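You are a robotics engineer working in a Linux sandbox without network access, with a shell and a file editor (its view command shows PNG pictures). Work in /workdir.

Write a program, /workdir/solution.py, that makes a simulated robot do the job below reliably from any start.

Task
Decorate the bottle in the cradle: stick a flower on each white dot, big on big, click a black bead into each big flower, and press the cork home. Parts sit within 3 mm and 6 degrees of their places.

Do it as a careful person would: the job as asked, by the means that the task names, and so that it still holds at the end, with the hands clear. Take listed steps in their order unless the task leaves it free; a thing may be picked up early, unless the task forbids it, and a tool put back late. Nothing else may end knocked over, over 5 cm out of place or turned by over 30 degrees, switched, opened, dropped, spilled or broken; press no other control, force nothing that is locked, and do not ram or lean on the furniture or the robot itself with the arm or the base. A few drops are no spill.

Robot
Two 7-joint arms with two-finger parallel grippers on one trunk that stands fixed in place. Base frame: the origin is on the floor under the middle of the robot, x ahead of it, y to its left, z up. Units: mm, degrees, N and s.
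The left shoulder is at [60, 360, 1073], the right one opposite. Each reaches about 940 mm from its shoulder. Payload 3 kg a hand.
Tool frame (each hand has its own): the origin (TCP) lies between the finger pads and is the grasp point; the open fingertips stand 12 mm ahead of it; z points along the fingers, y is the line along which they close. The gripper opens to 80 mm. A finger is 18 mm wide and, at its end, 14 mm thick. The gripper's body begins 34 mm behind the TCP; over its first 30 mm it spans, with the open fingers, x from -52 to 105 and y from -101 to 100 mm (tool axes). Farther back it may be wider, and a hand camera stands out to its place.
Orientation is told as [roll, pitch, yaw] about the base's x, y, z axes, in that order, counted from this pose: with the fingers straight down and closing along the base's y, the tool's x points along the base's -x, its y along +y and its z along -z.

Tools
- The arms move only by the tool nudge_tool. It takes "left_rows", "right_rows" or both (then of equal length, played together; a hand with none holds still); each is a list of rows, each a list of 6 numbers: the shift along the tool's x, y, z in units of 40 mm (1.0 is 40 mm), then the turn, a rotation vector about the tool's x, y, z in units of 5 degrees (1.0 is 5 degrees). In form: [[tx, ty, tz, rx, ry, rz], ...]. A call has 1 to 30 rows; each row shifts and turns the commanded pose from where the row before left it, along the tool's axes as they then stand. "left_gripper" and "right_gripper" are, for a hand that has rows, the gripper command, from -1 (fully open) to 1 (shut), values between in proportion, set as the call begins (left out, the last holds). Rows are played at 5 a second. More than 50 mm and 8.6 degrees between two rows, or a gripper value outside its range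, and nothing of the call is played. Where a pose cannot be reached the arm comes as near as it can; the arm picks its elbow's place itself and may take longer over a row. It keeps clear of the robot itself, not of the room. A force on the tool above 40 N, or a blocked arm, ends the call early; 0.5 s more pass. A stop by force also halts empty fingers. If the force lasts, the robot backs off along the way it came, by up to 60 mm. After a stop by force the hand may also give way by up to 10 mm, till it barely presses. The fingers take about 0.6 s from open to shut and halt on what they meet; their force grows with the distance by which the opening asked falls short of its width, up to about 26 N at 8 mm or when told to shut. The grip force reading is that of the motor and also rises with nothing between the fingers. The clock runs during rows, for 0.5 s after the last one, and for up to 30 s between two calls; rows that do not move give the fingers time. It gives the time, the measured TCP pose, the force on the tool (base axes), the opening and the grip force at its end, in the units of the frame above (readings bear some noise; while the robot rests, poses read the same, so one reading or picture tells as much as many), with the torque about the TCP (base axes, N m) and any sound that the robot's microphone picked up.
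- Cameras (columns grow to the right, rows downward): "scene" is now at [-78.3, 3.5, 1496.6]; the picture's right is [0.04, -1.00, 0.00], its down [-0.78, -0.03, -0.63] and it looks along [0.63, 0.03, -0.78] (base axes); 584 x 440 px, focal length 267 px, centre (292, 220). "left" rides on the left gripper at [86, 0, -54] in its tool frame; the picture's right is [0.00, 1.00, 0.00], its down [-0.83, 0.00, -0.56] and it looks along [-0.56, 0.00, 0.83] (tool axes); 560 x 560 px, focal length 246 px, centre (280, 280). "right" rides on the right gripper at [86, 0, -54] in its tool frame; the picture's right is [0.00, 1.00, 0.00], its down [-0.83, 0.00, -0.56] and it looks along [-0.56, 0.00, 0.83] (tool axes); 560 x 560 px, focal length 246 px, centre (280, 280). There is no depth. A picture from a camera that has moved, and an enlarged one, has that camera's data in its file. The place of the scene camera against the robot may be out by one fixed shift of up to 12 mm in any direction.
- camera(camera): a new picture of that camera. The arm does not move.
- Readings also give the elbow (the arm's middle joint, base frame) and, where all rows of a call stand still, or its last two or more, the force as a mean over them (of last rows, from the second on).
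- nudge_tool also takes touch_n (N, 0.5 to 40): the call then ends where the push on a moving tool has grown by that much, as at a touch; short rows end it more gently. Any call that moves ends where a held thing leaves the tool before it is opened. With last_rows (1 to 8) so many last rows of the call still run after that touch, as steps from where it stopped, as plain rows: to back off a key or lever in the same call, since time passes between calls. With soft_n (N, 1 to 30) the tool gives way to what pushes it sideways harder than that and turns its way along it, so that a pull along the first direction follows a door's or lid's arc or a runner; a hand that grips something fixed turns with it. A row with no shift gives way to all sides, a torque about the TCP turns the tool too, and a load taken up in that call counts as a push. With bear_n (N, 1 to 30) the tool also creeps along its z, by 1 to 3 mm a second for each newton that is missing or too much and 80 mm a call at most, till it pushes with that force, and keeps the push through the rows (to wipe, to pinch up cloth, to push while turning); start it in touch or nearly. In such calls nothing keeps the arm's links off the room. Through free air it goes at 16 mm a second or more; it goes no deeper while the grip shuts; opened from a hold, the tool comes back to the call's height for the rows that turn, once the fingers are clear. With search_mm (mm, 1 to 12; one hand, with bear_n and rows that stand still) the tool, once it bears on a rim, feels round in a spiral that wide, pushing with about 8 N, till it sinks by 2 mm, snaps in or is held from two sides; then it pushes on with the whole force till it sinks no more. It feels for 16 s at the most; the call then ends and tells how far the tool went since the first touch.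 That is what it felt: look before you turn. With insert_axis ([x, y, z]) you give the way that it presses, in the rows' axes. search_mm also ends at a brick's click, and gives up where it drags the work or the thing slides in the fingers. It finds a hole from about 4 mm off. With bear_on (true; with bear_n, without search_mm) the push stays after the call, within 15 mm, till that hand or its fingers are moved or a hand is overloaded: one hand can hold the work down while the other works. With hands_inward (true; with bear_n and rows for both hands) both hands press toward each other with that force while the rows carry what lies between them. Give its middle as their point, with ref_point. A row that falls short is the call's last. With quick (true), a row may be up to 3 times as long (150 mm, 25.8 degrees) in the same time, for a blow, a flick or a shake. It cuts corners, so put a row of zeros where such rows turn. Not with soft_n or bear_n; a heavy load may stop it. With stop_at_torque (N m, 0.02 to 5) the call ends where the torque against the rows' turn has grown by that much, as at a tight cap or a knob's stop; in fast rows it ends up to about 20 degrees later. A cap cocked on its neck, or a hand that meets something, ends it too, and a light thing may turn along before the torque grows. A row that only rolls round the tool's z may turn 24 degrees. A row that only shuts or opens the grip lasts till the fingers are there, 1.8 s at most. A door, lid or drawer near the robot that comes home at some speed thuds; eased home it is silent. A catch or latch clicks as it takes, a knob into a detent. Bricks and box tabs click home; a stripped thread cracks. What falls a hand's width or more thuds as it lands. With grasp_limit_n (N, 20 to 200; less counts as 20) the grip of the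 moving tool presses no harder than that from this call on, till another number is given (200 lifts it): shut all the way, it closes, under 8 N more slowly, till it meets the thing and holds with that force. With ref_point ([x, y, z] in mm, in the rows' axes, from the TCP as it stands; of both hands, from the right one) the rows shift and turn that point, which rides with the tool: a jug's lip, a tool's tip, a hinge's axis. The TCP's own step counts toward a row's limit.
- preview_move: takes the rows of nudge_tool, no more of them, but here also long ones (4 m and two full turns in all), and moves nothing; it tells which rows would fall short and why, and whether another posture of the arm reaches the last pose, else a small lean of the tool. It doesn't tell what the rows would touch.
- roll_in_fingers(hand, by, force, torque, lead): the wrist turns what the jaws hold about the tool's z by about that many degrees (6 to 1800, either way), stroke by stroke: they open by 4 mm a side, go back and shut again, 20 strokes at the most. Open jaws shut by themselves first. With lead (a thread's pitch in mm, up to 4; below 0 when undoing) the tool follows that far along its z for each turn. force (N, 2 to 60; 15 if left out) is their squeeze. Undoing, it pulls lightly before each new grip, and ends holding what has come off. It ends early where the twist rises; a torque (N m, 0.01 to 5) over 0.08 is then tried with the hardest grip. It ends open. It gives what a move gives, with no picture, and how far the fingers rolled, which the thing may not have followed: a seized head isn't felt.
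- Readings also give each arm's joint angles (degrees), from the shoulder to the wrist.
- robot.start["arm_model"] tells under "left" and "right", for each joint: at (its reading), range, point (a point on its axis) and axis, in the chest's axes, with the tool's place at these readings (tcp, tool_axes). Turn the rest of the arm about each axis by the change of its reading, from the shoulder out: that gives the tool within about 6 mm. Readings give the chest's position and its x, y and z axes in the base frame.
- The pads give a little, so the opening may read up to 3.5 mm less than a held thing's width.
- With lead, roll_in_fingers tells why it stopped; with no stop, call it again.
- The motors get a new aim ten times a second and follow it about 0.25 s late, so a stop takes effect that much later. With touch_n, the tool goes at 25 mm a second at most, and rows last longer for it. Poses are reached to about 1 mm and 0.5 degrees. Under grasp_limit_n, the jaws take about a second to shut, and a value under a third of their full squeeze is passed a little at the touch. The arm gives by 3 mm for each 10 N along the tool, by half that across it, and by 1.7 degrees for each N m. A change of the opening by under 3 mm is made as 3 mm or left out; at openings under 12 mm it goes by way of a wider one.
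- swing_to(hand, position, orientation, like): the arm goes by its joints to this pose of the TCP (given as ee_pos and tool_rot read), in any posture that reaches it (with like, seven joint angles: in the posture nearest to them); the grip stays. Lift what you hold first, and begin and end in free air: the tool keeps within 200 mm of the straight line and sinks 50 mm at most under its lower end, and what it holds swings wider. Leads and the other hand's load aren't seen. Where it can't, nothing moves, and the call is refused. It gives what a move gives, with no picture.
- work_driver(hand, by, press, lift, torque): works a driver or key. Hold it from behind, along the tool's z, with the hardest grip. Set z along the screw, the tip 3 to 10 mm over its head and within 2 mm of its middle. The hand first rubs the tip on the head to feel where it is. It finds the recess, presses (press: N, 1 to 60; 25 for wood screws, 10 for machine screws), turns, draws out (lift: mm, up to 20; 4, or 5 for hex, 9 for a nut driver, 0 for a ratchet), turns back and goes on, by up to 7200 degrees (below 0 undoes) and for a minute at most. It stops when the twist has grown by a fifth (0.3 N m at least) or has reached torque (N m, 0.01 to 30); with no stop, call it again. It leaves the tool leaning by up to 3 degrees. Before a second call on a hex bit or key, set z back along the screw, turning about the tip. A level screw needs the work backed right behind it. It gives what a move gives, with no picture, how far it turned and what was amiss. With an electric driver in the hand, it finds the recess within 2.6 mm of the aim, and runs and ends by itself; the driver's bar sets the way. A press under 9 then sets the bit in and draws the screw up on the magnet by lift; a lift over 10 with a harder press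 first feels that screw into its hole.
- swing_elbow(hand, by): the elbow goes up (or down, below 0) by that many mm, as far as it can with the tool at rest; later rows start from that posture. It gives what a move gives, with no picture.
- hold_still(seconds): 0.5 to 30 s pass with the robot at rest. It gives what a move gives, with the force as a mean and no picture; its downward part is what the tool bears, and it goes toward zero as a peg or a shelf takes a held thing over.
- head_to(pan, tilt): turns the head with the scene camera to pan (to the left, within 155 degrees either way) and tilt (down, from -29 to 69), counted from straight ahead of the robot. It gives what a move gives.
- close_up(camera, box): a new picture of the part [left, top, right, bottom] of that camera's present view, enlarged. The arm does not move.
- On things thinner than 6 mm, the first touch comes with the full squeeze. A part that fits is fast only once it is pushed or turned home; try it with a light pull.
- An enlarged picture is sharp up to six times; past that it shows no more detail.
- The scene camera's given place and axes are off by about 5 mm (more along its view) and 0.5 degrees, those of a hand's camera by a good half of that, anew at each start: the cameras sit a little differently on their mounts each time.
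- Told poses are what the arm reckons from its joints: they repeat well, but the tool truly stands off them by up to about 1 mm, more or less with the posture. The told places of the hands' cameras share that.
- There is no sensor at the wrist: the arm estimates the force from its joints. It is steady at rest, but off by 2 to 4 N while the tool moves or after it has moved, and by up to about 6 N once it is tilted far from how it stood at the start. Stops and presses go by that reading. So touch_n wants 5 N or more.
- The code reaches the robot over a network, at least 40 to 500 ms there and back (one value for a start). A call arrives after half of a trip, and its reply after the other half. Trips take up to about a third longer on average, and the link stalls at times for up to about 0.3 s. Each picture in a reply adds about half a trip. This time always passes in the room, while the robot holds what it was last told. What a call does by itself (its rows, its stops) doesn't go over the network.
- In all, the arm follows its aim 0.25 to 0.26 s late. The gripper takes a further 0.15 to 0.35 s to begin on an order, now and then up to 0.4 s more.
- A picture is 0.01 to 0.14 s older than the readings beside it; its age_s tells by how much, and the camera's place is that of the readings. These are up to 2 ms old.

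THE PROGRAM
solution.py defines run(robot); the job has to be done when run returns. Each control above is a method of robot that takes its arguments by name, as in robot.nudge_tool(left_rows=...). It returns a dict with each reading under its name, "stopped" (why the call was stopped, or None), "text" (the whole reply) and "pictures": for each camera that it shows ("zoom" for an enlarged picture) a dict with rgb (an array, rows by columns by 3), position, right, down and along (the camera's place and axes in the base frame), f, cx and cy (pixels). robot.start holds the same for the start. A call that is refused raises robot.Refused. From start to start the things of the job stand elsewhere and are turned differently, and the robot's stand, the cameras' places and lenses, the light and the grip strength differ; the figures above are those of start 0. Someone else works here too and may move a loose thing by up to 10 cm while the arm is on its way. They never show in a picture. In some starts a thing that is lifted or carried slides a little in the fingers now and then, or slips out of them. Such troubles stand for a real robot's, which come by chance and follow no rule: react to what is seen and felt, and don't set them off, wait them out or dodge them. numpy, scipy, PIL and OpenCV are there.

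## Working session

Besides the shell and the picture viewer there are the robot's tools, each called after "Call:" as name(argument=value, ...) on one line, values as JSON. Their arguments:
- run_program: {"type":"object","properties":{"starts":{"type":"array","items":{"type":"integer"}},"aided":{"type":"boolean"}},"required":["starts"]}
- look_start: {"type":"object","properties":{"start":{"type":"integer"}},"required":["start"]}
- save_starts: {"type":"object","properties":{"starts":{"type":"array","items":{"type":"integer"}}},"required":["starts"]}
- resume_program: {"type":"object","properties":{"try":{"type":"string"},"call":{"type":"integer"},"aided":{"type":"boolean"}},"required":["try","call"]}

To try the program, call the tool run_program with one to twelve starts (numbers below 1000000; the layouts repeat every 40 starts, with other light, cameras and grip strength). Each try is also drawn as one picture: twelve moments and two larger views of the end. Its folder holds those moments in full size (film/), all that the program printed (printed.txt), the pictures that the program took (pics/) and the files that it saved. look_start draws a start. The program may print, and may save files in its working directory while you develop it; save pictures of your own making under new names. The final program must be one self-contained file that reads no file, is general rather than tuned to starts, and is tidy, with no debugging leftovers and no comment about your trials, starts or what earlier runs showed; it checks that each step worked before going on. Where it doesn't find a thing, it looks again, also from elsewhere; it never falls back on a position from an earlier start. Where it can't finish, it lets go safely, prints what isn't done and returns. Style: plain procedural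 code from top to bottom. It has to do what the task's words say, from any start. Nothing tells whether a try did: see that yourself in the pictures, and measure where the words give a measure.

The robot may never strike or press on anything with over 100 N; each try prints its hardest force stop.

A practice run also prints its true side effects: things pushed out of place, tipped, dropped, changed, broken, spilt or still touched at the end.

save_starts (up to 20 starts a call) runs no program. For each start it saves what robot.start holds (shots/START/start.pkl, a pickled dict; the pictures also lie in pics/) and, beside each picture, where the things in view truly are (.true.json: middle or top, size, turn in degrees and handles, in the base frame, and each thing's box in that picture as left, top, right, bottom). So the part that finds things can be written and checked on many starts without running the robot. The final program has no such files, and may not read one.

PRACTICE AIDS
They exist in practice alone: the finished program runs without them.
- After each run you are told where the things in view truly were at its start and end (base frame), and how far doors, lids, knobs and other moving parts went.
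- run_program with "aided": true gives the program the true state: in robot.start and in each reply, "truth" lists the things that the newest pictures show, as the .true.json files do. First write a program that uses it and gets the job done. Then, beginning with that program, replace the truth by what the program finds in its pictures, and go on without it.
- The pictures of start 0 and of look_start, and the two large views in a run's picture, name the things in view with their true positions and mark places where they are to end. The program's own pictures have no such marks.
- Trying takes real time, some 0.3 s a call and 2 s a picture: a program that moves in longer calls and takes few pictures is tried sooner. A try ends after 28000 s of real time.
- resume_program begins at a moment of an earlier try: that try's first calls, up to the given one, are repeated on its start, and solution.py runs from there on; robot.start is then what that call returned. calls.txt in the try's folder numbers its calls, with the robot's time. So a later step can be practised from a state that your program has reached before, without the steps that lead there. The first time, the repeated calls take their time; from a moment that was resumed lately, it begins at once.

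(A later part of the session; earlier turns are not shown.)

```bash
cd /workdir; ls -d runs/053_*; d=$(ls -d runs/053_*111*); ls $d; grep -n "SEAT\|press pose\|push\|give\|pressed" $d/log.txt | cut -c1-160 | head -220
```

```text
runs/053_start104
runs/053_start111
runs/053_start118
runs/053_start119
runs/053_start34
runs/053_start92
runs/053_start93
runs/053_start96
calls.txt
d_022_held.pkl
d_024_contact.pkl
d_025_contact.pkl
d_026_contact.pkl
d_028_check.pkl
d_029_check.pkl
d_038_held.pkl
d_040_check.pkl
d_046_held.pkl
d_048_check.pkl
d_054_held.pkl
d_056_contact.pkl
d_057_contact.pkl
d_058_contact.pkl
d_060_check.pkl
d_064_held.pkl
d_066_contact.pkl
d_067_contact.pkl
d_068_contact.pkl
d_070_check.pkl
d_071_check.pkl
d_076_held.pkl
d_078_contact.pkl
d_080_check.pkl
d_081_check.pkl
d_086_held.pkl
d_088_contact.pkl
d_090_check.pkl
d_091_check.pkl
d_096_held.pkl
d_098_contact.pkl
d_100_check.pkl
d_101_check.pkl
d_102_check.pkl
d_103_check.pkl
d_106_held.pkl
d_108_contact.pkl
d_110_check.pkl
d_111_check.pkl
d_116_held.pkl
d_118_contact.pkl
d_120_check.pkl
d_121_check.pkl
d_128_held.pkl
d_130_beadin.pkl
d_131_check.pkl
d_132_check.pkl
d_133_check.pkl
d_147_held.pkl
d_149_beadin.pkl
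d_150_check.pkl
d_151_check.pkl
d_152_check.pkl
d_161_held.pkl
d_163_beadin.pkl
d_164_check.pkl
d_165_check.pkl
d_166_check.pkl
d_171_held.pkl
d_172_held.pkl
d_173_check.pkl
d_174_check.pkl
d_177_held.pkl
d_179_contact.pkl
d_181_check.pkl
d_182_check.pkl
d_185_held.pkl
d_187_contact.pkl
d_189_check.pkl
d_190_check.pkl
d_230_check.pkl
d_268_check.pkl
d_306_check.pkl
d_344_check.pkl
d_382_check.pkl
d_383_check.pkl
d_386_held.pkl
d_388_contact.pkl
d_390_check.pkl
d_391_check.pkl
film
film.png
log.txt
out.txt
pics
printed.txt
solution.py
6:   press pose [852.9  43.3 835.3   0.  -30.  -18. ]
7:     push 0.0 [854.   42.9 840. ] [0. 0. 0.] False
8:     push 3.5 [852.6  43.1 836.5] [-0.6 -1.1  1.3] False
9:     push 6.6 [852.   43.  833.4] [-0.4 -1.8  1.1] False
10:     push 9.0 [850.8  43.4 831. ] [ 0.3 -1.   2.5] False
11:     push 11.8 [850.6  43.4 828.2] [ 0.  -1.1  2.6] False
12:     push 11.8 [850.5  43.4 828.2] [ 1.7 -1.3  5.7] False
13:     push 11.8 [850.4  43.5 828.2] [ 0.7 -0.7  8.2] False
14:   give [-0.3  0.5 -4.1] reached [850.4  43.5 828.2] [ 0.5 -0.8  8.3]
23:   press pose [850.9  45.2 831.3   0.  -45.   30. ]
24:     push 0.0 [852.2  45.3 835.1] [0. 0. 0.] False
25:     push 2.3 [852.2  45.4 832.8] [-0.6  0.1  0.1] False
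26:     push 5.7 [850.9  44.4 829.4] [-0.4  0.3 -0.7] False
27:     push 6.1 [850.4  44.5 829. ] [ 0.9 -0.3  3.4] False
28:     push 6.0 [850.3  44.4 829.1] [1.5 1.4 5.7] False
29:     push 6.0 [850.3  44.4 829.1] [1.  1.1 6.9] False
30:     push 6.0 [850.3  44.4 829.1] [-0.5  0.4  9.6] False
31:   give [-1.3 -0.6 -8. ] reached [850.3  44.4 829.1] [-0.4  0.6  9.7]
49:SEAT big [-14. -22.  22.] try 0 t 127
66:SEAT big [-14. -23.  22.] try 1 t 206
67:   press pose [ 835.4   71.7  837.3    0.    22.6 -179.8]
68:     push 0.0 [836.2  71.2 841.7] [0. 0. 0.] False
69:     push 2.8 [836.5  71.3 838.9] [ 0.3  1.7 -0.4] False
70:     push 4.9 [836.5  71.3 836.8] [1.3 1.3 3.6] False
71:     push 4.9 [836.3  71.4 836.8] [ 3.  -0.3  7. ] False
72:     push 4.9 [836.2  71.5 836.8] [ 1.2  0.4 11.5] False
73:     push 4.9 [836.1  71.5 836.8] [ 2.5  0.6 15.4] False
74:     push 4.9 [836.1  71.5 836.8] [ 1.5  1.1 18.4] False
75:   give [ -2.1   1.6 -11.7] reached [836.1  71.5 836.8] [ 1.5  0.9 18.4]
76:   pressed -0.4
80:SEAT big [-0. 22. 22.] try 0 t 238
102:SEAT big [-0. 22. 22.] try 1 t 373
118:SEAT big [-0. 22. 22.] try 2 t 453
137:SEAT big [-0. 22. 22.] try 3 t 536
151:SEAT big [ 0. 23. 22.] try 4 t 597
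152:   press pose [ 867.7   57.8  837.8    0.    37.4 -179.9]
153:     push 0.0 [869.7  58.1 841.6] [0. 0. 0.] False
154:     push 2.7 [868.3  58.2 839. ] [ 0.3 -0.4 -0.9] False
155:     push 4.3 [867.7  58.1 837.4] [ 0.3 -0.4  2.1] False
156:     push 4.4 [867.6  58.2 837.3] [ 2.3 -0.2  6.1] False
157:     push 4.4 [867.4  58.2 837.3] [4.5 0.4 9.9] False
158:     push 4.5 [867.2  58.2 837.3] [ 3.8 -0.4 13.9] False
159:     push 4.8 [867.   58.1 837. ] [ 5.4  0.2 17.4] False
160:     push 4.8 [867.   58.1 837. ] [ 2.2  0.7 17.8] False
161:     push 4.8 [866.9  58.1 837. ] [ 1.5  1.  19.4] False
162:   give [ -1.9   1.8 -14.1] reached [866.9  58.  837. ] [ 1.5  1.  19.3]
163:   pressed -0.2
168:SEAT big [32. -9. 22.] try 0 t 643
183:SEAT big [32. -9. 22.] try 1 t 705
184:   press pose [844.   27.9 838.6   0.   30.  210. ]
185:     push 0.0 [845.5  29.  842.9] [0. 0. 0.] False
186:     push 2.8 [844.4  28.7 840.1] [0.7 0.3 0.1] False
187:     push 5.0 [843.6  27.8 837.9] [-0.3 -1.1  2.1] False
188:     push 5.1 [843.6  27.8 837.8] [-1.3 -1.6  6.6] False
189:     push 5.1 [843.5  27.7 837.8] [1.  0.8 9.4] False
190:     push 5.2 [843.4  27.7 837.7] [ 2.   1.1 12.9] False
191:     push 5.2 [843.4  27.7 837.7] [ 0.7  0.4 15.8] False
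192:     push 5.2 [843.3  27.6 837.7] [ 2.8  1.1 18. ] False
193:     push 5.2 [843.3  27.6 837.7] [ 2.4  1.  19.4] False
194:   give [ -2.1  -0.9 -14.6] reached [843.2  27.5 837.7] [ 2.2  0.5 19.5]
195:   pressed -0.1
201:SEAT small [48. 26. 22.] try 0 t 741
220:SEAT small [48. 26. 22.] try 1 t 813
223:   press pose [867.7  11.2 838.2  -2.5 -52.2  13.9]
224:     push 0.0 [868.5  11.6 842.2] [0. 0. 0.] False
225:     push 2.8 [867.1  11.6 839.5] [0.  0.6 0. ] False
226:     push 4.8 [866.   11.3 837.6] [-0.1  0.7  3.3] False
227:     push 5.2 [865.2  11.5 837.2] [0.4 0.6 7.3] False
228:     push 5.3 [864.7  11.5 837.1] [ 0.1  0.7 11.4] False
229:     push 5.2 [863.5  11.9 837.3] [-0.3  0.5 15.2] False
230:     push 5.3 [863.1  12.3 837.2] [-0.5  0.4 18.3] False
231:   give [  0.   -2.3 -11.7] reached [863.1  12.2 837.2] [-0.5  0.2 18.4]
232:   pressed 0.0
241:SEAT small [ 67. -27.  22.] try 0 t 860
258:SEAT small [ 67. -27.  22.] try 1 t 915
259:   press pose [ 830.9  -10.5  837.4    1.7   22.7 -191.3]
260:     push 0.0 [831.9 -10.9 841.5] [0. 0. 0.] False
261:     push 2.6 [831.9 -10.7 838.9] [0.3 0.  0.9] False
262:     push 4.6 [830.9  -9.8 836.8] [0.6 0.5 3.2] False
263:     push 4.7 [831.   -9.9 836.7] [-0.7  1.5  7.7] False
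264:     push 4.8 [831.   -9.9 836.6] [ 0.5 -0.3 10.7] False
265:     push 4.9 [831.   -9.8 836.5] [-1.7  0.7 14.7] False
266:     push 4.9 [830.9  -9.8 836.5] [ 0.1  0.5 16.9] False
267:     push 4.9 [831.   -9.8 836.5] [-0.5  0.8 18.3] False
268:   give [ -2.1   1.2 -12.9] reached [831.   -9.8 836.5] [-0.4  0.8 18.2]
269:   pressed -0.1
278:SEAT small [ 67. -27.  22.] try 2 t 948
279:   press pose [ 830.3   -9.9  837.4    2.5   22.9 -197. ]
280:     push 0.0 [831.2  -9.6 841.4] [0. 0. 0.] False
281:     push 3.0 [830.1  -9.6 838.3] [1.1 0.7 1.2] False
282:     push 4.5 [830.1  -9.7 836.8] [0.8 0.6 3.4] False
283:     push 4.7 [830.1  -9.7 836.6] [-0.3 -0.7  7.5] False
284:     push 4.7 [829.8  -9.6 836.6] [ 0.8 -0.8 11.6] False
285:     push 4.8 [829.8  -9.6 836.5] [-1.2  0.2 15.9] False
286:     push 4.9 [829.7  -9.6 836.4] [ 1.1 -0.2 18.4] False
287:   give [ -1.1   1.9 -11.4] reached [829.7  -9.5 836.4] [ 0.9  0.  18.4]
288:   pressed -0.0
297:SEAT small [ 67. -27.  22.] try 3 t 980
298:   press pose [ 830.   -10.6  837.4    2.5   22.9 -197. ]
299:     push 0.0 [831.  -11.3 841.2] [0. 0. 0.] False
300:     push 3.1 [829.9 -10.9 838. ] [ 0.2 -0.4  0.4] False
301:     push 4.2 [829.4 -11.2 836.9] [-0.2 -1.1  1.8] False
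302:     push 4.3 [829.5 -10.9 836.8] [ 0.2 -1.5  5.7] False
303:     push 4.4 [829.5 -10.9 836.7] [-1.5 -0.8  9.9] False
304:     push 4.4 [829.5 -10.9 836.7] [-0.3 -1.  13.6] False
305:     push 4.5 [829.5 -10.8 836.6] [-1.5 -0.3 16.4] False
306:     push 4.5 [829.5 -10.8 836.6] [-2.1  0.  17.8] False
307:     push 4.5 [829.4 -10.8 836.6] [ 0.8 -0.8 18.9] False
308:   give [ -1.9   1.3 -14.7] reached [829.4 -10.8 836.6] [ 0.5 -0.7 19. ]
309:   pressed -0.2
318:SEAT small [ 67. -27.  22.] try 4 t 1017
338:SEAT small [ 67. -27.  22.] try 5 t 1072
339:   press pose [ 8.303e+02 -8.700e+00  8.382e+02 -8.000e-01  2.260e+01  1.856e+02]
340:     push 0.0 [831.4  -8.5 842.1] [0. 0. 0.] False
341:     push 2.9 [830.3  -8.5 839.1] [ 0.3 -0.5  0.5] False
342:     push 4.4 [830.2  -8.8 837.6] [-0.1 -1.   1.8] False
343:     push 4.8 [829.7  -8.9 837.2] [-0.4  0.3  5.1] False
344:     push 4.8 [829.7  -8.9 837.2] [ 0.1 -0.2  9.1] False
345:     push 4.9 [829.7  -9.  837.1] [-1.8 -1.2 13. ] False
346:     push 4.9 [829.7  -9.  837.1] [-2.1 -0.2 15.5] False
347:     push 4.9 [829.6  -9.  837.1] [-0.1  0.2 17.8] False
348:     push 4.9 [829.6  -9.  837.1] [-0.5 -0.3 19.4] False
349:   give [ -1.8  -1.9 -14.8] reached [829.6  -9.  837.1] [-0.5 -0.2 19.3]
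350:   pressed 0.2
358:SEAT small [79.  7. 22.] try 0 t 1111
377:SEAT small [79.  7. 22.] try 1 t 1178
378:   press pose [860.4 -19.8 838.6   0.   30.  204. ]
379:     push 0.0 [861.3 -19.9 842.6] [0. 0. 0.] False
380:     push 2.7 [860.3 -19.8 839.9] [ 0.  -0.3  0.1] False
381:     push 4.8 [859.6 -19.9 837.8] [ 1.  -0.5  2.2] False
382:     push 4.9 [859.6 -19.9 837.7] [-1.9 -1.3  6.2] False
383:     push 4.9 [859.5 -19.9 837.7] [0.9 0.5 9.6] False
384:     push 5.0 [859.4 -20.  837.6] [ 2.2  0.5 13.4] False
385:     push 5.0 [859.3 -20.  837.6] [ 4.2  1.1 15.6] False
386:     push 5.1 [859.2 -20.  837.5] [ 2.6  0.5 18.3] False
387:   give [ -2.1  -1.9 -13.8] reached [859.  -20.  837.5] [ 1.8  0.1 18.6]
388:   pressed 0.1
397:SEAT bead [ 2. 22. 31.] try 0 t 1212
418:SEAT bead [-0. 21. 31.] try 1 t 1275
419:   press pose [ 871.2   58.1  848.5    0.    35.7 -179.9]
420:     push 0.0 [872.6  57.7 852.2] [0. 0. 0.] False
421:     push 2.7 [872.3  57.8 849.5] [0.6 1.  1.4] False
422:     push 3.4 [871.6  58.1 848.8] [ 1.3 -0.1  3.9] False
423:     push 3.6 [871.2  58.2 848.7] [ 2.6 -0.1  7. ] False
424:     push 3.7 [870.6  57.9 848.6] [ 4.  -0.3 10.8] False
426:   give [ -2.5   1.2 -10.4] reached [871.2  58.  847.6] [ 3.4  0.5 14.4]
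427:   pressed -0.1 True
437:SEAT big [ 0. 22. 22.] try 0 t 1294
438:   press pose [ 870.5   57.7  848.5    0.    37.4 -179.9]
439:     push 0.0 [871.8  57.6 852.8] [0. 0. 0.] False
440:     push 3.0 [870.8  57.7 849.9] [-0.1  1.   0.5] False
441:     push 5.1 [870.1  58.1 847.8] [-0.4 -0.3  2.2] False
442:     push 5.2 [869.9  58.  847.7] [0.9 0.1 6. ] False
443:     push 5.0 [869.6  58.2 847.9] [ 3.6 -2.1  8.8] False
444:     push 5.1 [869.5  58.2 847.8] [ 2.6 -1.1 12.6] False
445:     push 5.2 [869.3  58.2 847.8] [ 4.2 -0.9 14.9] False
446:     push 5.2 [869.2  58.2 847.8] [ 3.6 -0.4 17.4] False
447:     push 5.3 [869.1  58.2 847.7] [ 3.1  0.2 19. ] False
448:   give [ -2.8   1.  -15.1] reached [868.6  57.9 847.5] [ 2.7  0.1 18.9]
449:   pressed -0.0
459:SEAT bead [32. -9. 31.] try 0 t 1322
485:SEAT bead [32. -9. 31.] try 1 t 1423
486:   press pose [ 842.3   24.7  848.3    0.    30.  -198. ]
487:     push 0.0 [843.1  24.1 852.2] [0. 0. 0.] False
488:     push 2.9 [841.9  24.2 849.3] [0.1 1.7 0.8] False
489:     push 3.2 [842.2  24.1 849. ] [0.2 1.4 3.3] False
491:   give [-1.2  0.6 -4.5] reached [842.1  24.7 847.7] [-0.8  1.5  6. ]
492:   pressed -0.4 True
503:SEAT big [ 32. -10.  22.] try 0 t 1439
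504:   press pose [ 842.7   25.3  848.3    0.    30.  -204. ]
505:     push 0.0 [843.2  24.4 852.5] [0. 0. 0.] False
506:     push 3.1 [842.1  24.5 849.4] [-0.3  0.4  0.2] False
507:     push 4.8 [841.8  24.6 847.7] [2.  1.7 2.3] False
508:     push 4.9 [841.7  24.7 847.6] [1.1 0.5 6.4] False
509:     push 5.0 [841.6  24.8 847.5] [ 2.5  0.1 10.5] False
510:     push 5.1 [841.4  24.8 847.4] [ 4.6 -0.2 13.8] False
511:     push 5.1 [841.4  24.8 847.4] [ 3.5  0.3 16.6] False
512:     push 5.2 [841.3  25.  847.3] [ 3.7 -1.  17.9] False
513:     push 5.2 [841.3  25.  847.3] [ 3.2 -0.9 19.3] False
514:   give [ -1.4   1.6 -14. ] reached [841.3  25.1 847.3] [ 2.9 -0.5 19.4]
515:   pressed 0.0
526:SEAT bead [-14. -23.  30.] try 0 t 1468
550:SEAT bead [-14. -22.  30.] try 1 t 1557
551:   press pose [ 830.3   72.2  847.8    0.    24.3 -180. ]
552:     push 0.0 [830.5  71.7 852.5] [0. 0. 0.] False
553:     push 3.3 [830.   71.5 849.2] [-0.7 -0.3 -0.3] False
554:     push 3.9 [829.1  71.7 848.5] [ 1.1 -0.3  2.4] False
555:     push 4.2 [829.2  71.5 848.2] [ 0.4 -0.3  6.9] False
557:   give [-0.9  0.8 -6.7] reached [829.1  72.  847.2] [0.8 0.4 9.3]
558:   pressed -0.4 True
570:SEAT big [-14. -23.  22.] try 0 t 1577
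571:   press pose [ 831.1   72.1  847.6   -0.    22.6 -180. ]
572:     push 0.0 [831.4  71.2 851.9] [0. 0. 0.] False
573:     push 2.6 [831.6  71.3 849.3] [-0.2  0.5  0.6] False
574:     push 4.4 [831.   71.9 847.5] [-0.6  1.8  3. ] False
575:     push 4.4 [830.7  72.  847.4] [1.  0.6 7.2] False
576:     push 4.5 [830.7  72.  847.3] [ 0.1  1.2 10.1] False
577:     push 4.7 [830.8  72.  847.2] [-0.8  1.8 14.3] False
578:     push 4.7 [830.4  72.2 847.1] [ 1.7  0.4 16.6] False
579:     push 4.8 [830.4  72.2 847. ] [ 1.3  0.5 17.9] False
580:     push 4.8 [830.7  72.2 847. ] [-1.4  1.5 20. ] False
581:   give [ -2.3   1.4 -14.1] reached [830.8  72.2 847. ] [-1.3  1.4 20. ]
582:   pressed -0.4
594:SEAT cork [-103.   -1.    0.] try 0 t 1608
603:     push 0.0 [847.3 176.9 795.9] [-0.1  0.5 -0.7] False
604:     push 2.7 [847.4 174.2 796. ] [ 0.2  1.3 -0.4] False
605:     push 5.8 [847.6 171.1 796.3] [0.2 2.4 0.3] False
606:     push 7.0 [847.6 169.9 796.2] [-0.4  4.8  0.3] False
607:     push 7.4 [847.8 169.5 796.2] [-1.4  9.4  1. ] False
608:     push 9.8 [847.4 167.1 796.2] [0.2 9.2 0.8] False
609:     push 11.3 [848.2 165.6 796.6] [-0.2 11.9  1.2] False
610:     push 13.0 [848.1 163.9 796.3] [ 0.2 14.   1.1] False
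612:     push 0.0 [848.  161.9 796.4] [-0.4 15.8  1.5] True
613:     push 0.0 [848.  161.9 796.4] [ 1.2 11.9  0.5] True
629:SEAT small [47. 27. 22.] try 2 t 1697
632:   press pose [869.7   4.  837.7   1.9 -37.2 -13. ]
633:     push 0.0 [871.    3.5 841.4] [0. 0. 0.] False
634:     push 3.1 [870.2   4.4 838.3] [-0.1 -0.4 -0.3] False
635:     push 4.7 [869.3   4.2 836.8] [-0.3 -0.6  2.2] False
636:     push 4.7 [869.    4.2 836.8] [ 0.4 -0.9  5.3] False
```

```bash
cd /workdir; cat src/a_head.py; cat src/b_motion.py
```

```text
"""Decorate the bottle in the cradle: flowers on the dots, beads in the big flowers, cork home.

Units are mm, degrees, N and s. A tool pose is [x, y, z, roll, pitch, yaw] in the base frame,
with the yaw counted on past half a turn, as the wrist winds up. The bench frame has its origin
in the middle of the bottle, u from the neck to the bottom, v to the back of the table, z up.
"""
from contextlib import suppress

import cv2
import numpy as np
from scipy.linalg import block_diag
from scipy.optimize import least_squares
from scipy.spatial.transform import Rotation

HANDS = ("left", "right")
UP = np.array([0.0, 0.0, 1.0])
STILL = [0.0] * 6
FINGERS_DOWN = np.diag([-1.0, 1.0, -1.0])
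SHOULDERS = {"left": np.array([60, 360, 1073]), "right": np.array([60, -360, 1073])}
PARKED = {"left": [330, 480, 1130, 0, 0, 0], "right": [330, -480, 1130, 0, 0, 0]}

# The hand, in the tool frame.
CAMERA_PLACE = np.array([86.0, 0.0, -54.0])
CAMERA_SIGHT = np.array([-0.562, 0.0, 0.827])
PAD_NOTCHES = np.array([[8.75, 0.0, 3.4], [0.0, 0.0, -5.35]])
PAD_HALF_WIDTH = 9.0
FINGERTIP = 12.0
FINGER_THICKNESS = 14.0
# As the arm gives under a downward push, it slips away from its shoulder by this share of it.
SAG = 0.27

# The work, in the bench frame. An obstacle is a column: u from, u to, v from, v to, how far
# it reaches out beyond that, and its top.
BOTTLE_TOP = 22.0
BOARD_TOP = -22.0
TABLE_TOP = -31.0
MOUTH = -102.5
TABLE = [-2000, 2000, -2000, 2000, 0, TABLE_TOP]
BOARD = [-272, 328, -150, 90, 0, BOARD_TOP]
SHEET = [155, 305, -105, 45, 0, BOARD_TOP + 1.5]
RACK = [-242, -112, -120, -90, 0, -14]
BOTTLE = [[-25, 73, -22, 22, 30, 15], [-25, 75, -22, 22, 24, BOTTLE_TOP],
          [-92, -55, -19, 19, 0, 19], [MOUTH, -92, -14, 14, 0, 15]]
CRADLE = [-18, 82, -65, 65, 0, -6]
END_STOP = [103, 118, -40, 40, 0, 2]
DARK_GAP = [92, 112, -42, 42, 0, 0]
GROUND = [TABLE, BOARD, SHEET, RACK, CRADLE, END_STOP] + BOTTLE
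CORK_REST = [-236, -203, -16, 25, 0, -17]
CLUTTER = [[100, 460, 140, 900, 0, 135], [-400, 900, 225, 900, 0, 45], [-345, -95, 285, 900, 0, 280],
           [570, 900, 90, 900, 0, 100], [-900, -380, 120, 900, 0, 230]]
FIXTURES = GROUND + [CORK_REST] + CLUTTER
WORK_AREA = [[-310, 530, -178, 130, 0, 0], [-310, 100, 130, 190, 0, 0]]
PLAN_U, PLAN_V = np.meshgrid(np.arange(-36, 94, 0.4), np.arange(-37, 37, 0.4))

FAMILY = {"big": "flower", "small": "flower", "bead": "bead", "cork": "cork"}
NAMES = {"big": "big flower", "small": "small flower", "bead": "bead", "cork": "cork"}
# How far below its origin a part bears on its seat, and how far short of it the grip may leave it.
SHOULDER = {"big": 4.5, "small": 4.5, "bead": 3.9, "cork": 9.5}
MAY_STOP_SHORT = {"big": 0.1, "small": 0.1, "bead": 3.2, "cork": 6.0}
# Half the length and half the width of the patch where a pad touches a part.
CONTACT = {"big": (3.3, 5), "small": (3.3, 3.2), "bead": (3.3, 1.5), "cork": (7, 4)}
SURE = 1.3

state = {}


class Trouble(Exception):
    """A step did not work out."""


# ---------------------------------------------------------------- geometry

def unit(vector):
    return vector / np.linalg.norm(vector, axis=-1, keepdims=True)


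def turn(rotation_vector):
    """Rotation matrix of a rotation vector in degrees."""
    return Rotation.from_rotvec(rotation_vector, degrees=True).as_matrix()


def angle_between(a, b):
    return np.degrees(np.arccos(np.clip(unit(a) @ unit(b), -1, 1)))


def cheapest(costs, count):
    """The places of the lowest costs, leaving out the infinite ones."""
    return [k for k in np.argsort(costs)[:count] if np.isfinite(costs[k])]


def axes_of(poses):
    """Tool axes, as columns, of one pose or of a list of poses."""
    angles = np.asarray(poses, float)[..., 3:]
    return Rotation.from_euler("xyz", angles, degrees=True).as_matrix() @ FINGERS_DOWN


def angles_of(axes):
    """Roll, pitch and yaw of tool axes."""
    turned = axes @ FINGERS_DOWN
    return np.degrees(np.stack([np.arctan2(turned[..., 2, 1], turned[..., 2, 2]),
                                -np.arcsin(turned[..., 2, 0].clip(-1, 1)),
                                np.arctan2(turned[..., 1, 0], turned[..., 0, 0])], -1))


def pose_with(point, in_tool, roll, pitch, yaw):
    """The pose with these angles that brings a point of the tool frame to a point in the room."""
    pose = np.array([0, 0, 0, roll, pitch, yaw], float)
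    pose[:3] = point - axes_of(pose) @ in_tool
    return pose


def shifted(pose, shift):
    return np.asarray(pose, float) + np.r_[shift, 0, 0, 0]


def to_bench(points):
    return (points - state["bench"]["centre"]) @ state["bench"]["axes"]


def from_bench(points):
    return np.asarray(points, float) @ state["bench"]["axes"].T + state["bench"]["centre"]


def path_through(poses, step, swing):
    """Poses along straight legs, at most `step` mm and `swing` degrees apart."""
    path = [np.asarray(poses[0], float)]
    for goal in poses[1:]:
        leg = goal - path[-1]
        count = np.ceil(max(np.linalg.norm(leg[:3]) / step, np.linalg.norm(leg[3:]) / swing))
        path += list(np.linspace(path[-1], goal, int(count) + 1)[1:])


# ---------------------------------------------------------------- reach and clearance

def arm_chain(hand, joints):
    """Joint points, joint axes, TCP and tool axes for rows of joint angles."""
    start = state["robot"].start
    model = start["arm_model"][hand]
    axes = np.tile(np.array(start["chest axes"]).T, (len(joints), 1, 1))
    origin = np.tile(start["chest position"], (len(joints), 1))
    points, lines = [], []
    for k, (point, axis) in enumerate(zip(model["point"], model["axis"])):
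        points.append(axes @ point + origin)
        lines.append(axes @ axis)
        axes = axes @ turn(np.outer(joints[:, k] - model["at"][k], axis))
        origin = points[-1] - axes @ point
    tool_axes = Rotation.from_matrix(np.array(model["tool_axes"]).T).as_matrix()
    return np.stack(points, 1), np.stack(lines, 1), axes @ model["tcp"] + origin, axes @ tool_axes


def strain(hand, poses):
    """How awkward each pose is for the arm: near 0 when easy, infinite when out of reach."""
    start = state["robot"].start
    model = start["arm_model"][hand]
    low, high = np.array(model["range"]).T
    low[3] = 38
    middle, half = (low + high) / 2, (high - low) / 2
    first = np.r_[start[hand + "_ee_pos"], start[hand + "_tool_rot"]]
    joints = np.tile(model["at"], (len(poses), 1))
    for share in np.r_[np.linspace(0.05, 1, 20), np.ones(12)]:
        aim = first + share * (poses - first)
        points, lines, tcp, axes = arm_chain(hand, joints)
        twist = Rotation.from_matrix(axes_of(aim) @ axes.transpose(0, 2, 1)).as_rotvec()
        error = np.c_[(aim[:, :3] - tcp) / 300, twist]
        slopes = np.concatenate([np.cross(lines, tcp[:, None] - points) / 300, lines], 2)
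        inverse = slopes @ np.linalg.inv(slopes.transpose(0, 2, 1) @ slopes + 1e-3 * np.eye(6))
        relax = -0.25 * ((joints - middle) / half) ** 9
        error_left = error - np.einsum("njk,nj->nk", slopes, relax)
        change = np.degrees(relax + np.einsum("njk,nk->nj", inverse, error_left))
        joints = np.clip(joints + np.clip(change, -25, 25), low, high)
    slack = np.minimum(joints - low, high - joints).min(1)
    wrist = to_bench(points[:, 4])[:, None]
    fine = (np.abs(error).max(1) < 0.01) & (slack > 6) & (gap_to(wrist, FIXTURES)[:, 0] > 70)
    return np.where(fine, 12 / slack.clip(1), np.inf)


def block(xs, ys, zs, radius):
    """Balls (x, y, z, radius) on a grid."""
    return np.stack(np.meshgrid(xs, ys, zs, [radius]), -1).reshape(-1, 4)


def fingertips(opening):
    """The ends of the fingers as balls without a radius, in the tool frame."""
    across = np.outer([-1, 1], opening / 2 + np.linspace(0, FINGER_THICKNESS, 3)).ravel()
    return block(np.linspace(-1, 1, 5) * PAD_HALF_WIDTH, across, [FINGERTIP, 4, -4], 0)


def hand_balls(opening):
    """The hand as balls in the tool frame."""
    roots = np.outer([-1, 1], opening / 2 + np.array([8, 21])).ravel()
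    across = np.linspace(-96, 96, 17)
    return np.vstack([
        fingertips(opening),
        block([-6, 6], roots, [-20, -29], 8),
        block([-13, 0, 13], across, [-41], 11),
        block([-22, 22], across, [-56, -74, -92], 14),
        block([-47, -35], [-14, 0, 14], [-53, -69, -85], 13),
        block([95], [0], [-68], 26),
        block([50, 70], [0], [-80], 19),
        block([0], [0], [-135, -175, -215], 60),
        block([50], [50], [-135], 38)])


def gap_beside(points, column):
    """Level distance from points of the bench frame to a column, below 0 within it."""
    u0, u1, v0, v1, beyond, _ = column
    u = np.maximum(u0 - points[..., 0], points[..., 0] - u1)
    v = np.maximum(v0 - points[..., 1], points[..., 1] - v1)
    return np.hypot(u.clip(0), v.clip(0)) + np.maximum(u, v).clip(max=0) - beyond


def gap_to(points, columns):
    """Distance from points of the bench frame to the nearest column, below 0 inside one."""
    nearest = np.full(points.shape[:-1], np.inf)
    for column in columns:
        beside, above = gap_beside(points, column), points[..., 2] - column[5]
        gap = np.hypot(beside.clip(0), above.clip(0)) + np.maximum(beside, above).clip(max=0)
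        nearest = np.minimum(nearest, gap)
    return nearest


def ground_under(points, columns, margin=0):
    """The highest top of the columns that lie under points of the bench frame."""
    return np.max([np.where(gap_beside(points, column) <= margin, column[5], -np.inf)
                   for column in columns], 0)


def screened(points, eye):
    """Which points the bottle, its cradle or the board hide from an eye."""
    sights = unit(eye - points)[..., None, :] * np.array([3, 7, 12, 18, 25, 33, 45, 60])[:, None]
    return gap_to(to_bench(points[..., None, :] + sights), GROUND[1:]).min(-1) < -1.2


def carried(poses, points):
    """Points of the tool frame in the room, for each pose."""
    poses = np.asarray(poses)
    return points @ np.swapaxes(axes_of(poses), -1, -2) + poses[..., None, :3]


def clearance(poses, opening, columns):
    """The least gap between the hand and the columns, for each pose."""
    balls = hand_balls(opening)
    return (gap_to(to_bench(carried(poses, balls[:, :3])), columns) - balls[:, 3]).min(1)


def fitted():
    """The parts that are in their seats."""
    return [seat["part"] for seat in state["seats"] if seat["part"]]


def obstacles(but=None):
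    """The fixtures and a round column for every known part, but for the one named.

    A part that was only sighted, not measured, gets a margin.
    """
    columns = list(FIXTURES)
    for part in state["loose"] + fitted():
        if part is not but and part["sure"] > SURE:
            points, margin = to_bench(points_of(part)), 0 if "match" in part else 8
            u, v, _ = (points.min(0) + points.max(0)) / 2
            radius = np.hypot(*(points[:, :2] - [u, v]).T).max()
            columns.append([u, u, v, v, radius + margin, points[:, 2].max() + 2 * margin])
    return columns


# ---------------------------------------------------------------- moving

def note(reply, hand=None, yaw_near=0.0):
    """Keep the readings of a reply."""
    for side in HANDS:
        arm = state[side]
        pose = np.r_[reply[side + "_ee_pos"], reply[side + "_tool_rot"]]
        near = yaw_near if side == hand else arm["pose"][5]
        pose[5] += 360 * round((near - pose[5]) / 360)
        arm["pose"] = pose
        arm["joints"] = np.array(reply[side + "_joint angles"])
        arm["opening"] = reply[side + "_opening"]
        arm["force"] = np.array(reply[side + "_wrist_force"])
    sounds = str(reply.get("heard"))
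    if "snap" in sounds or "pop" in sounds:
        state["snapped"] = sounds.rfind("snap") > sounds.rfind("pop")


def rows_along(path):
    axes = axes_of(path)
    shifts = np.einsum("nji,nj->ni", axes[:-1], np.diff(path[:, :3], axis=0))
    turns = Rotation.from_matrix(axes[:-1].transpose(0, 2, 1) @ axes[1:]).as_rotvec(degrees=True)
    return np.c_[shifts / 40, turns / 5].tolist()


def play(hand, rows, yaw_near=None, opening=None, **options):
    """One call of nudge_tool. Tells why it stopped early, or None."""
    if opening is not None:
        options[hand + "_gripper"] = float(np.clip(1 - opening / 40, -1, 1))
    reply = state["robot"].nudge_tool(**{hand + "_rows": rows}, **options)
    note(reply, hand, state[hand]["pose"][5] if yaw_near is None else yaw_near)
    heard(reply)  # DEV
    return reply["stopped"]


def go(hand, poses, step=40, **options):
    """Move through the poses along straight legs. Tells why it stopped early, or None."""
    path = path_through([state[hand]["pose"]] + list(poses), step, 8)
    for first in range(0, len(path) - 1, 28):
        piece = path[first:first + 29]
        piece[0] = state[hand]["pose"] if first == 0 else piece[0]
        rest = [STILL] * 2 if first + 29 >= len(path) else []
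        stopped = play(hand, rows_along(piece) + rest, piece[:, 5].mean(), **options)
        if stopped:
            return stopped
    return None


def set_opening(hand, opening):
    play(hand, [STILL] * 4, opening=opening)


def in_reach(hand, poses):
    """Ask the robot whether it can follow these legs from where it stands."""
    path = path_through([state[hand]["pose"]] + list(poses), 150, 25)
    if len(path) > 31:
        path = path_through([state[hand]["pose"]] + list(poses), 400, 60)
    try:
        reply = state["robot"].preview_move(**{hand + "_rows": rows_along(path)})
    except state["robot"].Refused:
        return False
    WHY.append(' '.join(reply["text"].split())[:260])  # DEV
    return "every row is in reach" in reply["text"]


def route(hand, goal, opening, drawn_in):
    """Legs to a pose, as low over the obstacles as is safe, or None.

    With `drawn_in`, the hand does its turning upright and so many mm nearer to its shoulder,
    where it turns freely; a hand that holds a part stays well within the board for that.
    """
    start, columns = state[hand]["pose"], obstacles()
    ends = clearance(np.array([start, goal]), opening, columns).min()
    for level in (-100, 20, 55, 80, 110, 150, 210, 280):
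        legs = [shifted(pose, UP * max(0, from_bench(UP * level)[2] - pose[2]))
                for pose in (start, goal)]
        if drawn_in is not None:
            places = [pose[:3] + drawn_in * unit((SHOULDERS[hand] - pose[:3]) * [1, 1, 0])
                      for pose in legs]
            if state[hand]["held"]:
                places = from_bench(np.maximum(to_bench(np.array(places)), [-230, -90, -99]))
            legs[1:1] = [np.r_[place, 0, 0, pose[5]] for place, pose in zip(places, legs)]
        if clearance(path_through(legs, 12, 6), opening, columns).min() > 14:
            whole = path_through([start] + legs + [goal], 12, 6)
            if clearance(whole, opening, columns).min() > min(ends, 3) - 1:
                return legs + [goal]
    return None


def move(hand, poses, **options):
    """Move through the poses, where nothing should stop the hand."""
    stopped = go(hand, poses, **options)
    if stopped:
        raise Trouble(f"the {hand} arm was stopped: {stopped}")


def travel(hand, goal, opening=None, then=()):
    """Go to a pose over the obstacles, if it and the poses after it can be reached."""
    arm = state[hand]
    for drawn_in in (None, 0, 90, 200, -100):
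        legs = route(hand, goal, max(arm["opening"], opening or 0), drawn_in)
        WHY[:] = ['no route']  # DEV
        if legs and in_reach(hand, legs + list(then)):
            move(hand, legs, step=20 if arm["held"] else 40, opening=opening)
            if np.abs(goal - arm["pose"]).max() > 1.5:
                move(hand, [goal])
            if np.abs(goal - arm["pose"]).max() >= 3: print('    x missed', (goal - arm["pose"]).round(1))  # DEV
            return np.abs(goal - arm["pose"]).max() < 3
        print('    x', hand, drawn_in, arm["pose"].round().astype(int), goal.round().astype(int), arm["joints"].round().astype(int), WHY[-1])  # DEV
    return False


def effort(hand, poses):
    """A cost for the way from where the hand stands to each pose."""
    change = poses - state[hand]["pose"]
    return np.linalg.norm(change[:, :3], axis=1) / 600 + np.linalg.norm(change[:, 3:], axis=1) / 200


def shoulder_twist(hand):
    """How far the arm has drifted toward a posture with its shoulder turned backward."""
    return np.abs(state[hand]["joints"][[0, 2]]).max()


def park(hand):
    """Take the hand up and back to its own side, out of the other one's way, and unwind the arm."""
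    robot, arm, goal = state["robot"], state[hand], np.array(PARKED[hand], float)

    def away():
        return np.abs(goal - arm["pose"]).max() > 10

    for _ in range(3):
        if away():
            raised = shifted(arm["pose"], UP * np.clip(980 - arm["pose"][2], 0, 120))
            inward = np.r_[450, raised[1], max(raised[2], 1050), 0, 0, raised[5] / 2]
            ways = [[raised, inward, goal], [raised, goal], [inward, goal], [goal]]
            go(hand, next((way for way in ways if in_reach(hand, way)), ways[0]))
            print('   parked', hand, arm["joints"].round().astype(int))  # DEV
    if arm["pose"][2] > 1050 and (away() or shoulder_twist(hand) > 35):
        with suppress(robot.Refused):
            (say if away() or shoulder_twist(hand) > 90 else print)('swing %s %s away %s' % (hand, arm["joints"].round().astype(int), away()))  # DEV
            note(robot.swing_to(hand=hand, position=PARKED[hand][:3], orientation=PARKED[hand][3:],
                                like=list(robot.start[hand + "_joint angles"])), hand)
            print('   swung', hand, arm["joints"].round().astype(int), arm["pose"].round())  # DEV
    if away():
        raise Trouble(f"the {hand} arm did not get out of the way")


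def other_hand(hand):
    return HANDS[1 - HANDS.index(hand)]


def follow(bottle):
    """Carry the seats and the parts in them along to where the bottle now lies."""
    old, state["bottle"] = state["bottle"], bottle
    change = bottle["axes"] @ old["axes"].T
    for thing in state["seats"] + fitted():
        thing["centre"] = bottle["centre"] + change @ (thing["centre"] - old["centre"])
        thing["axes"] = change @ thing["axes"]


def make_room_for(hand):
    """Park the other hand, and go by this one's own measure of the bench."""
    park(other_hand(hand))
    state["busy"] = hand
    own = state[hand].get("bench", state["bench"])
    shift = own["centre"] - state["bench"]["centre"]
    follow(dict(state["bottle"], centre=state["bottle"]["centre"] + shift))
    state["bench"] = own
```

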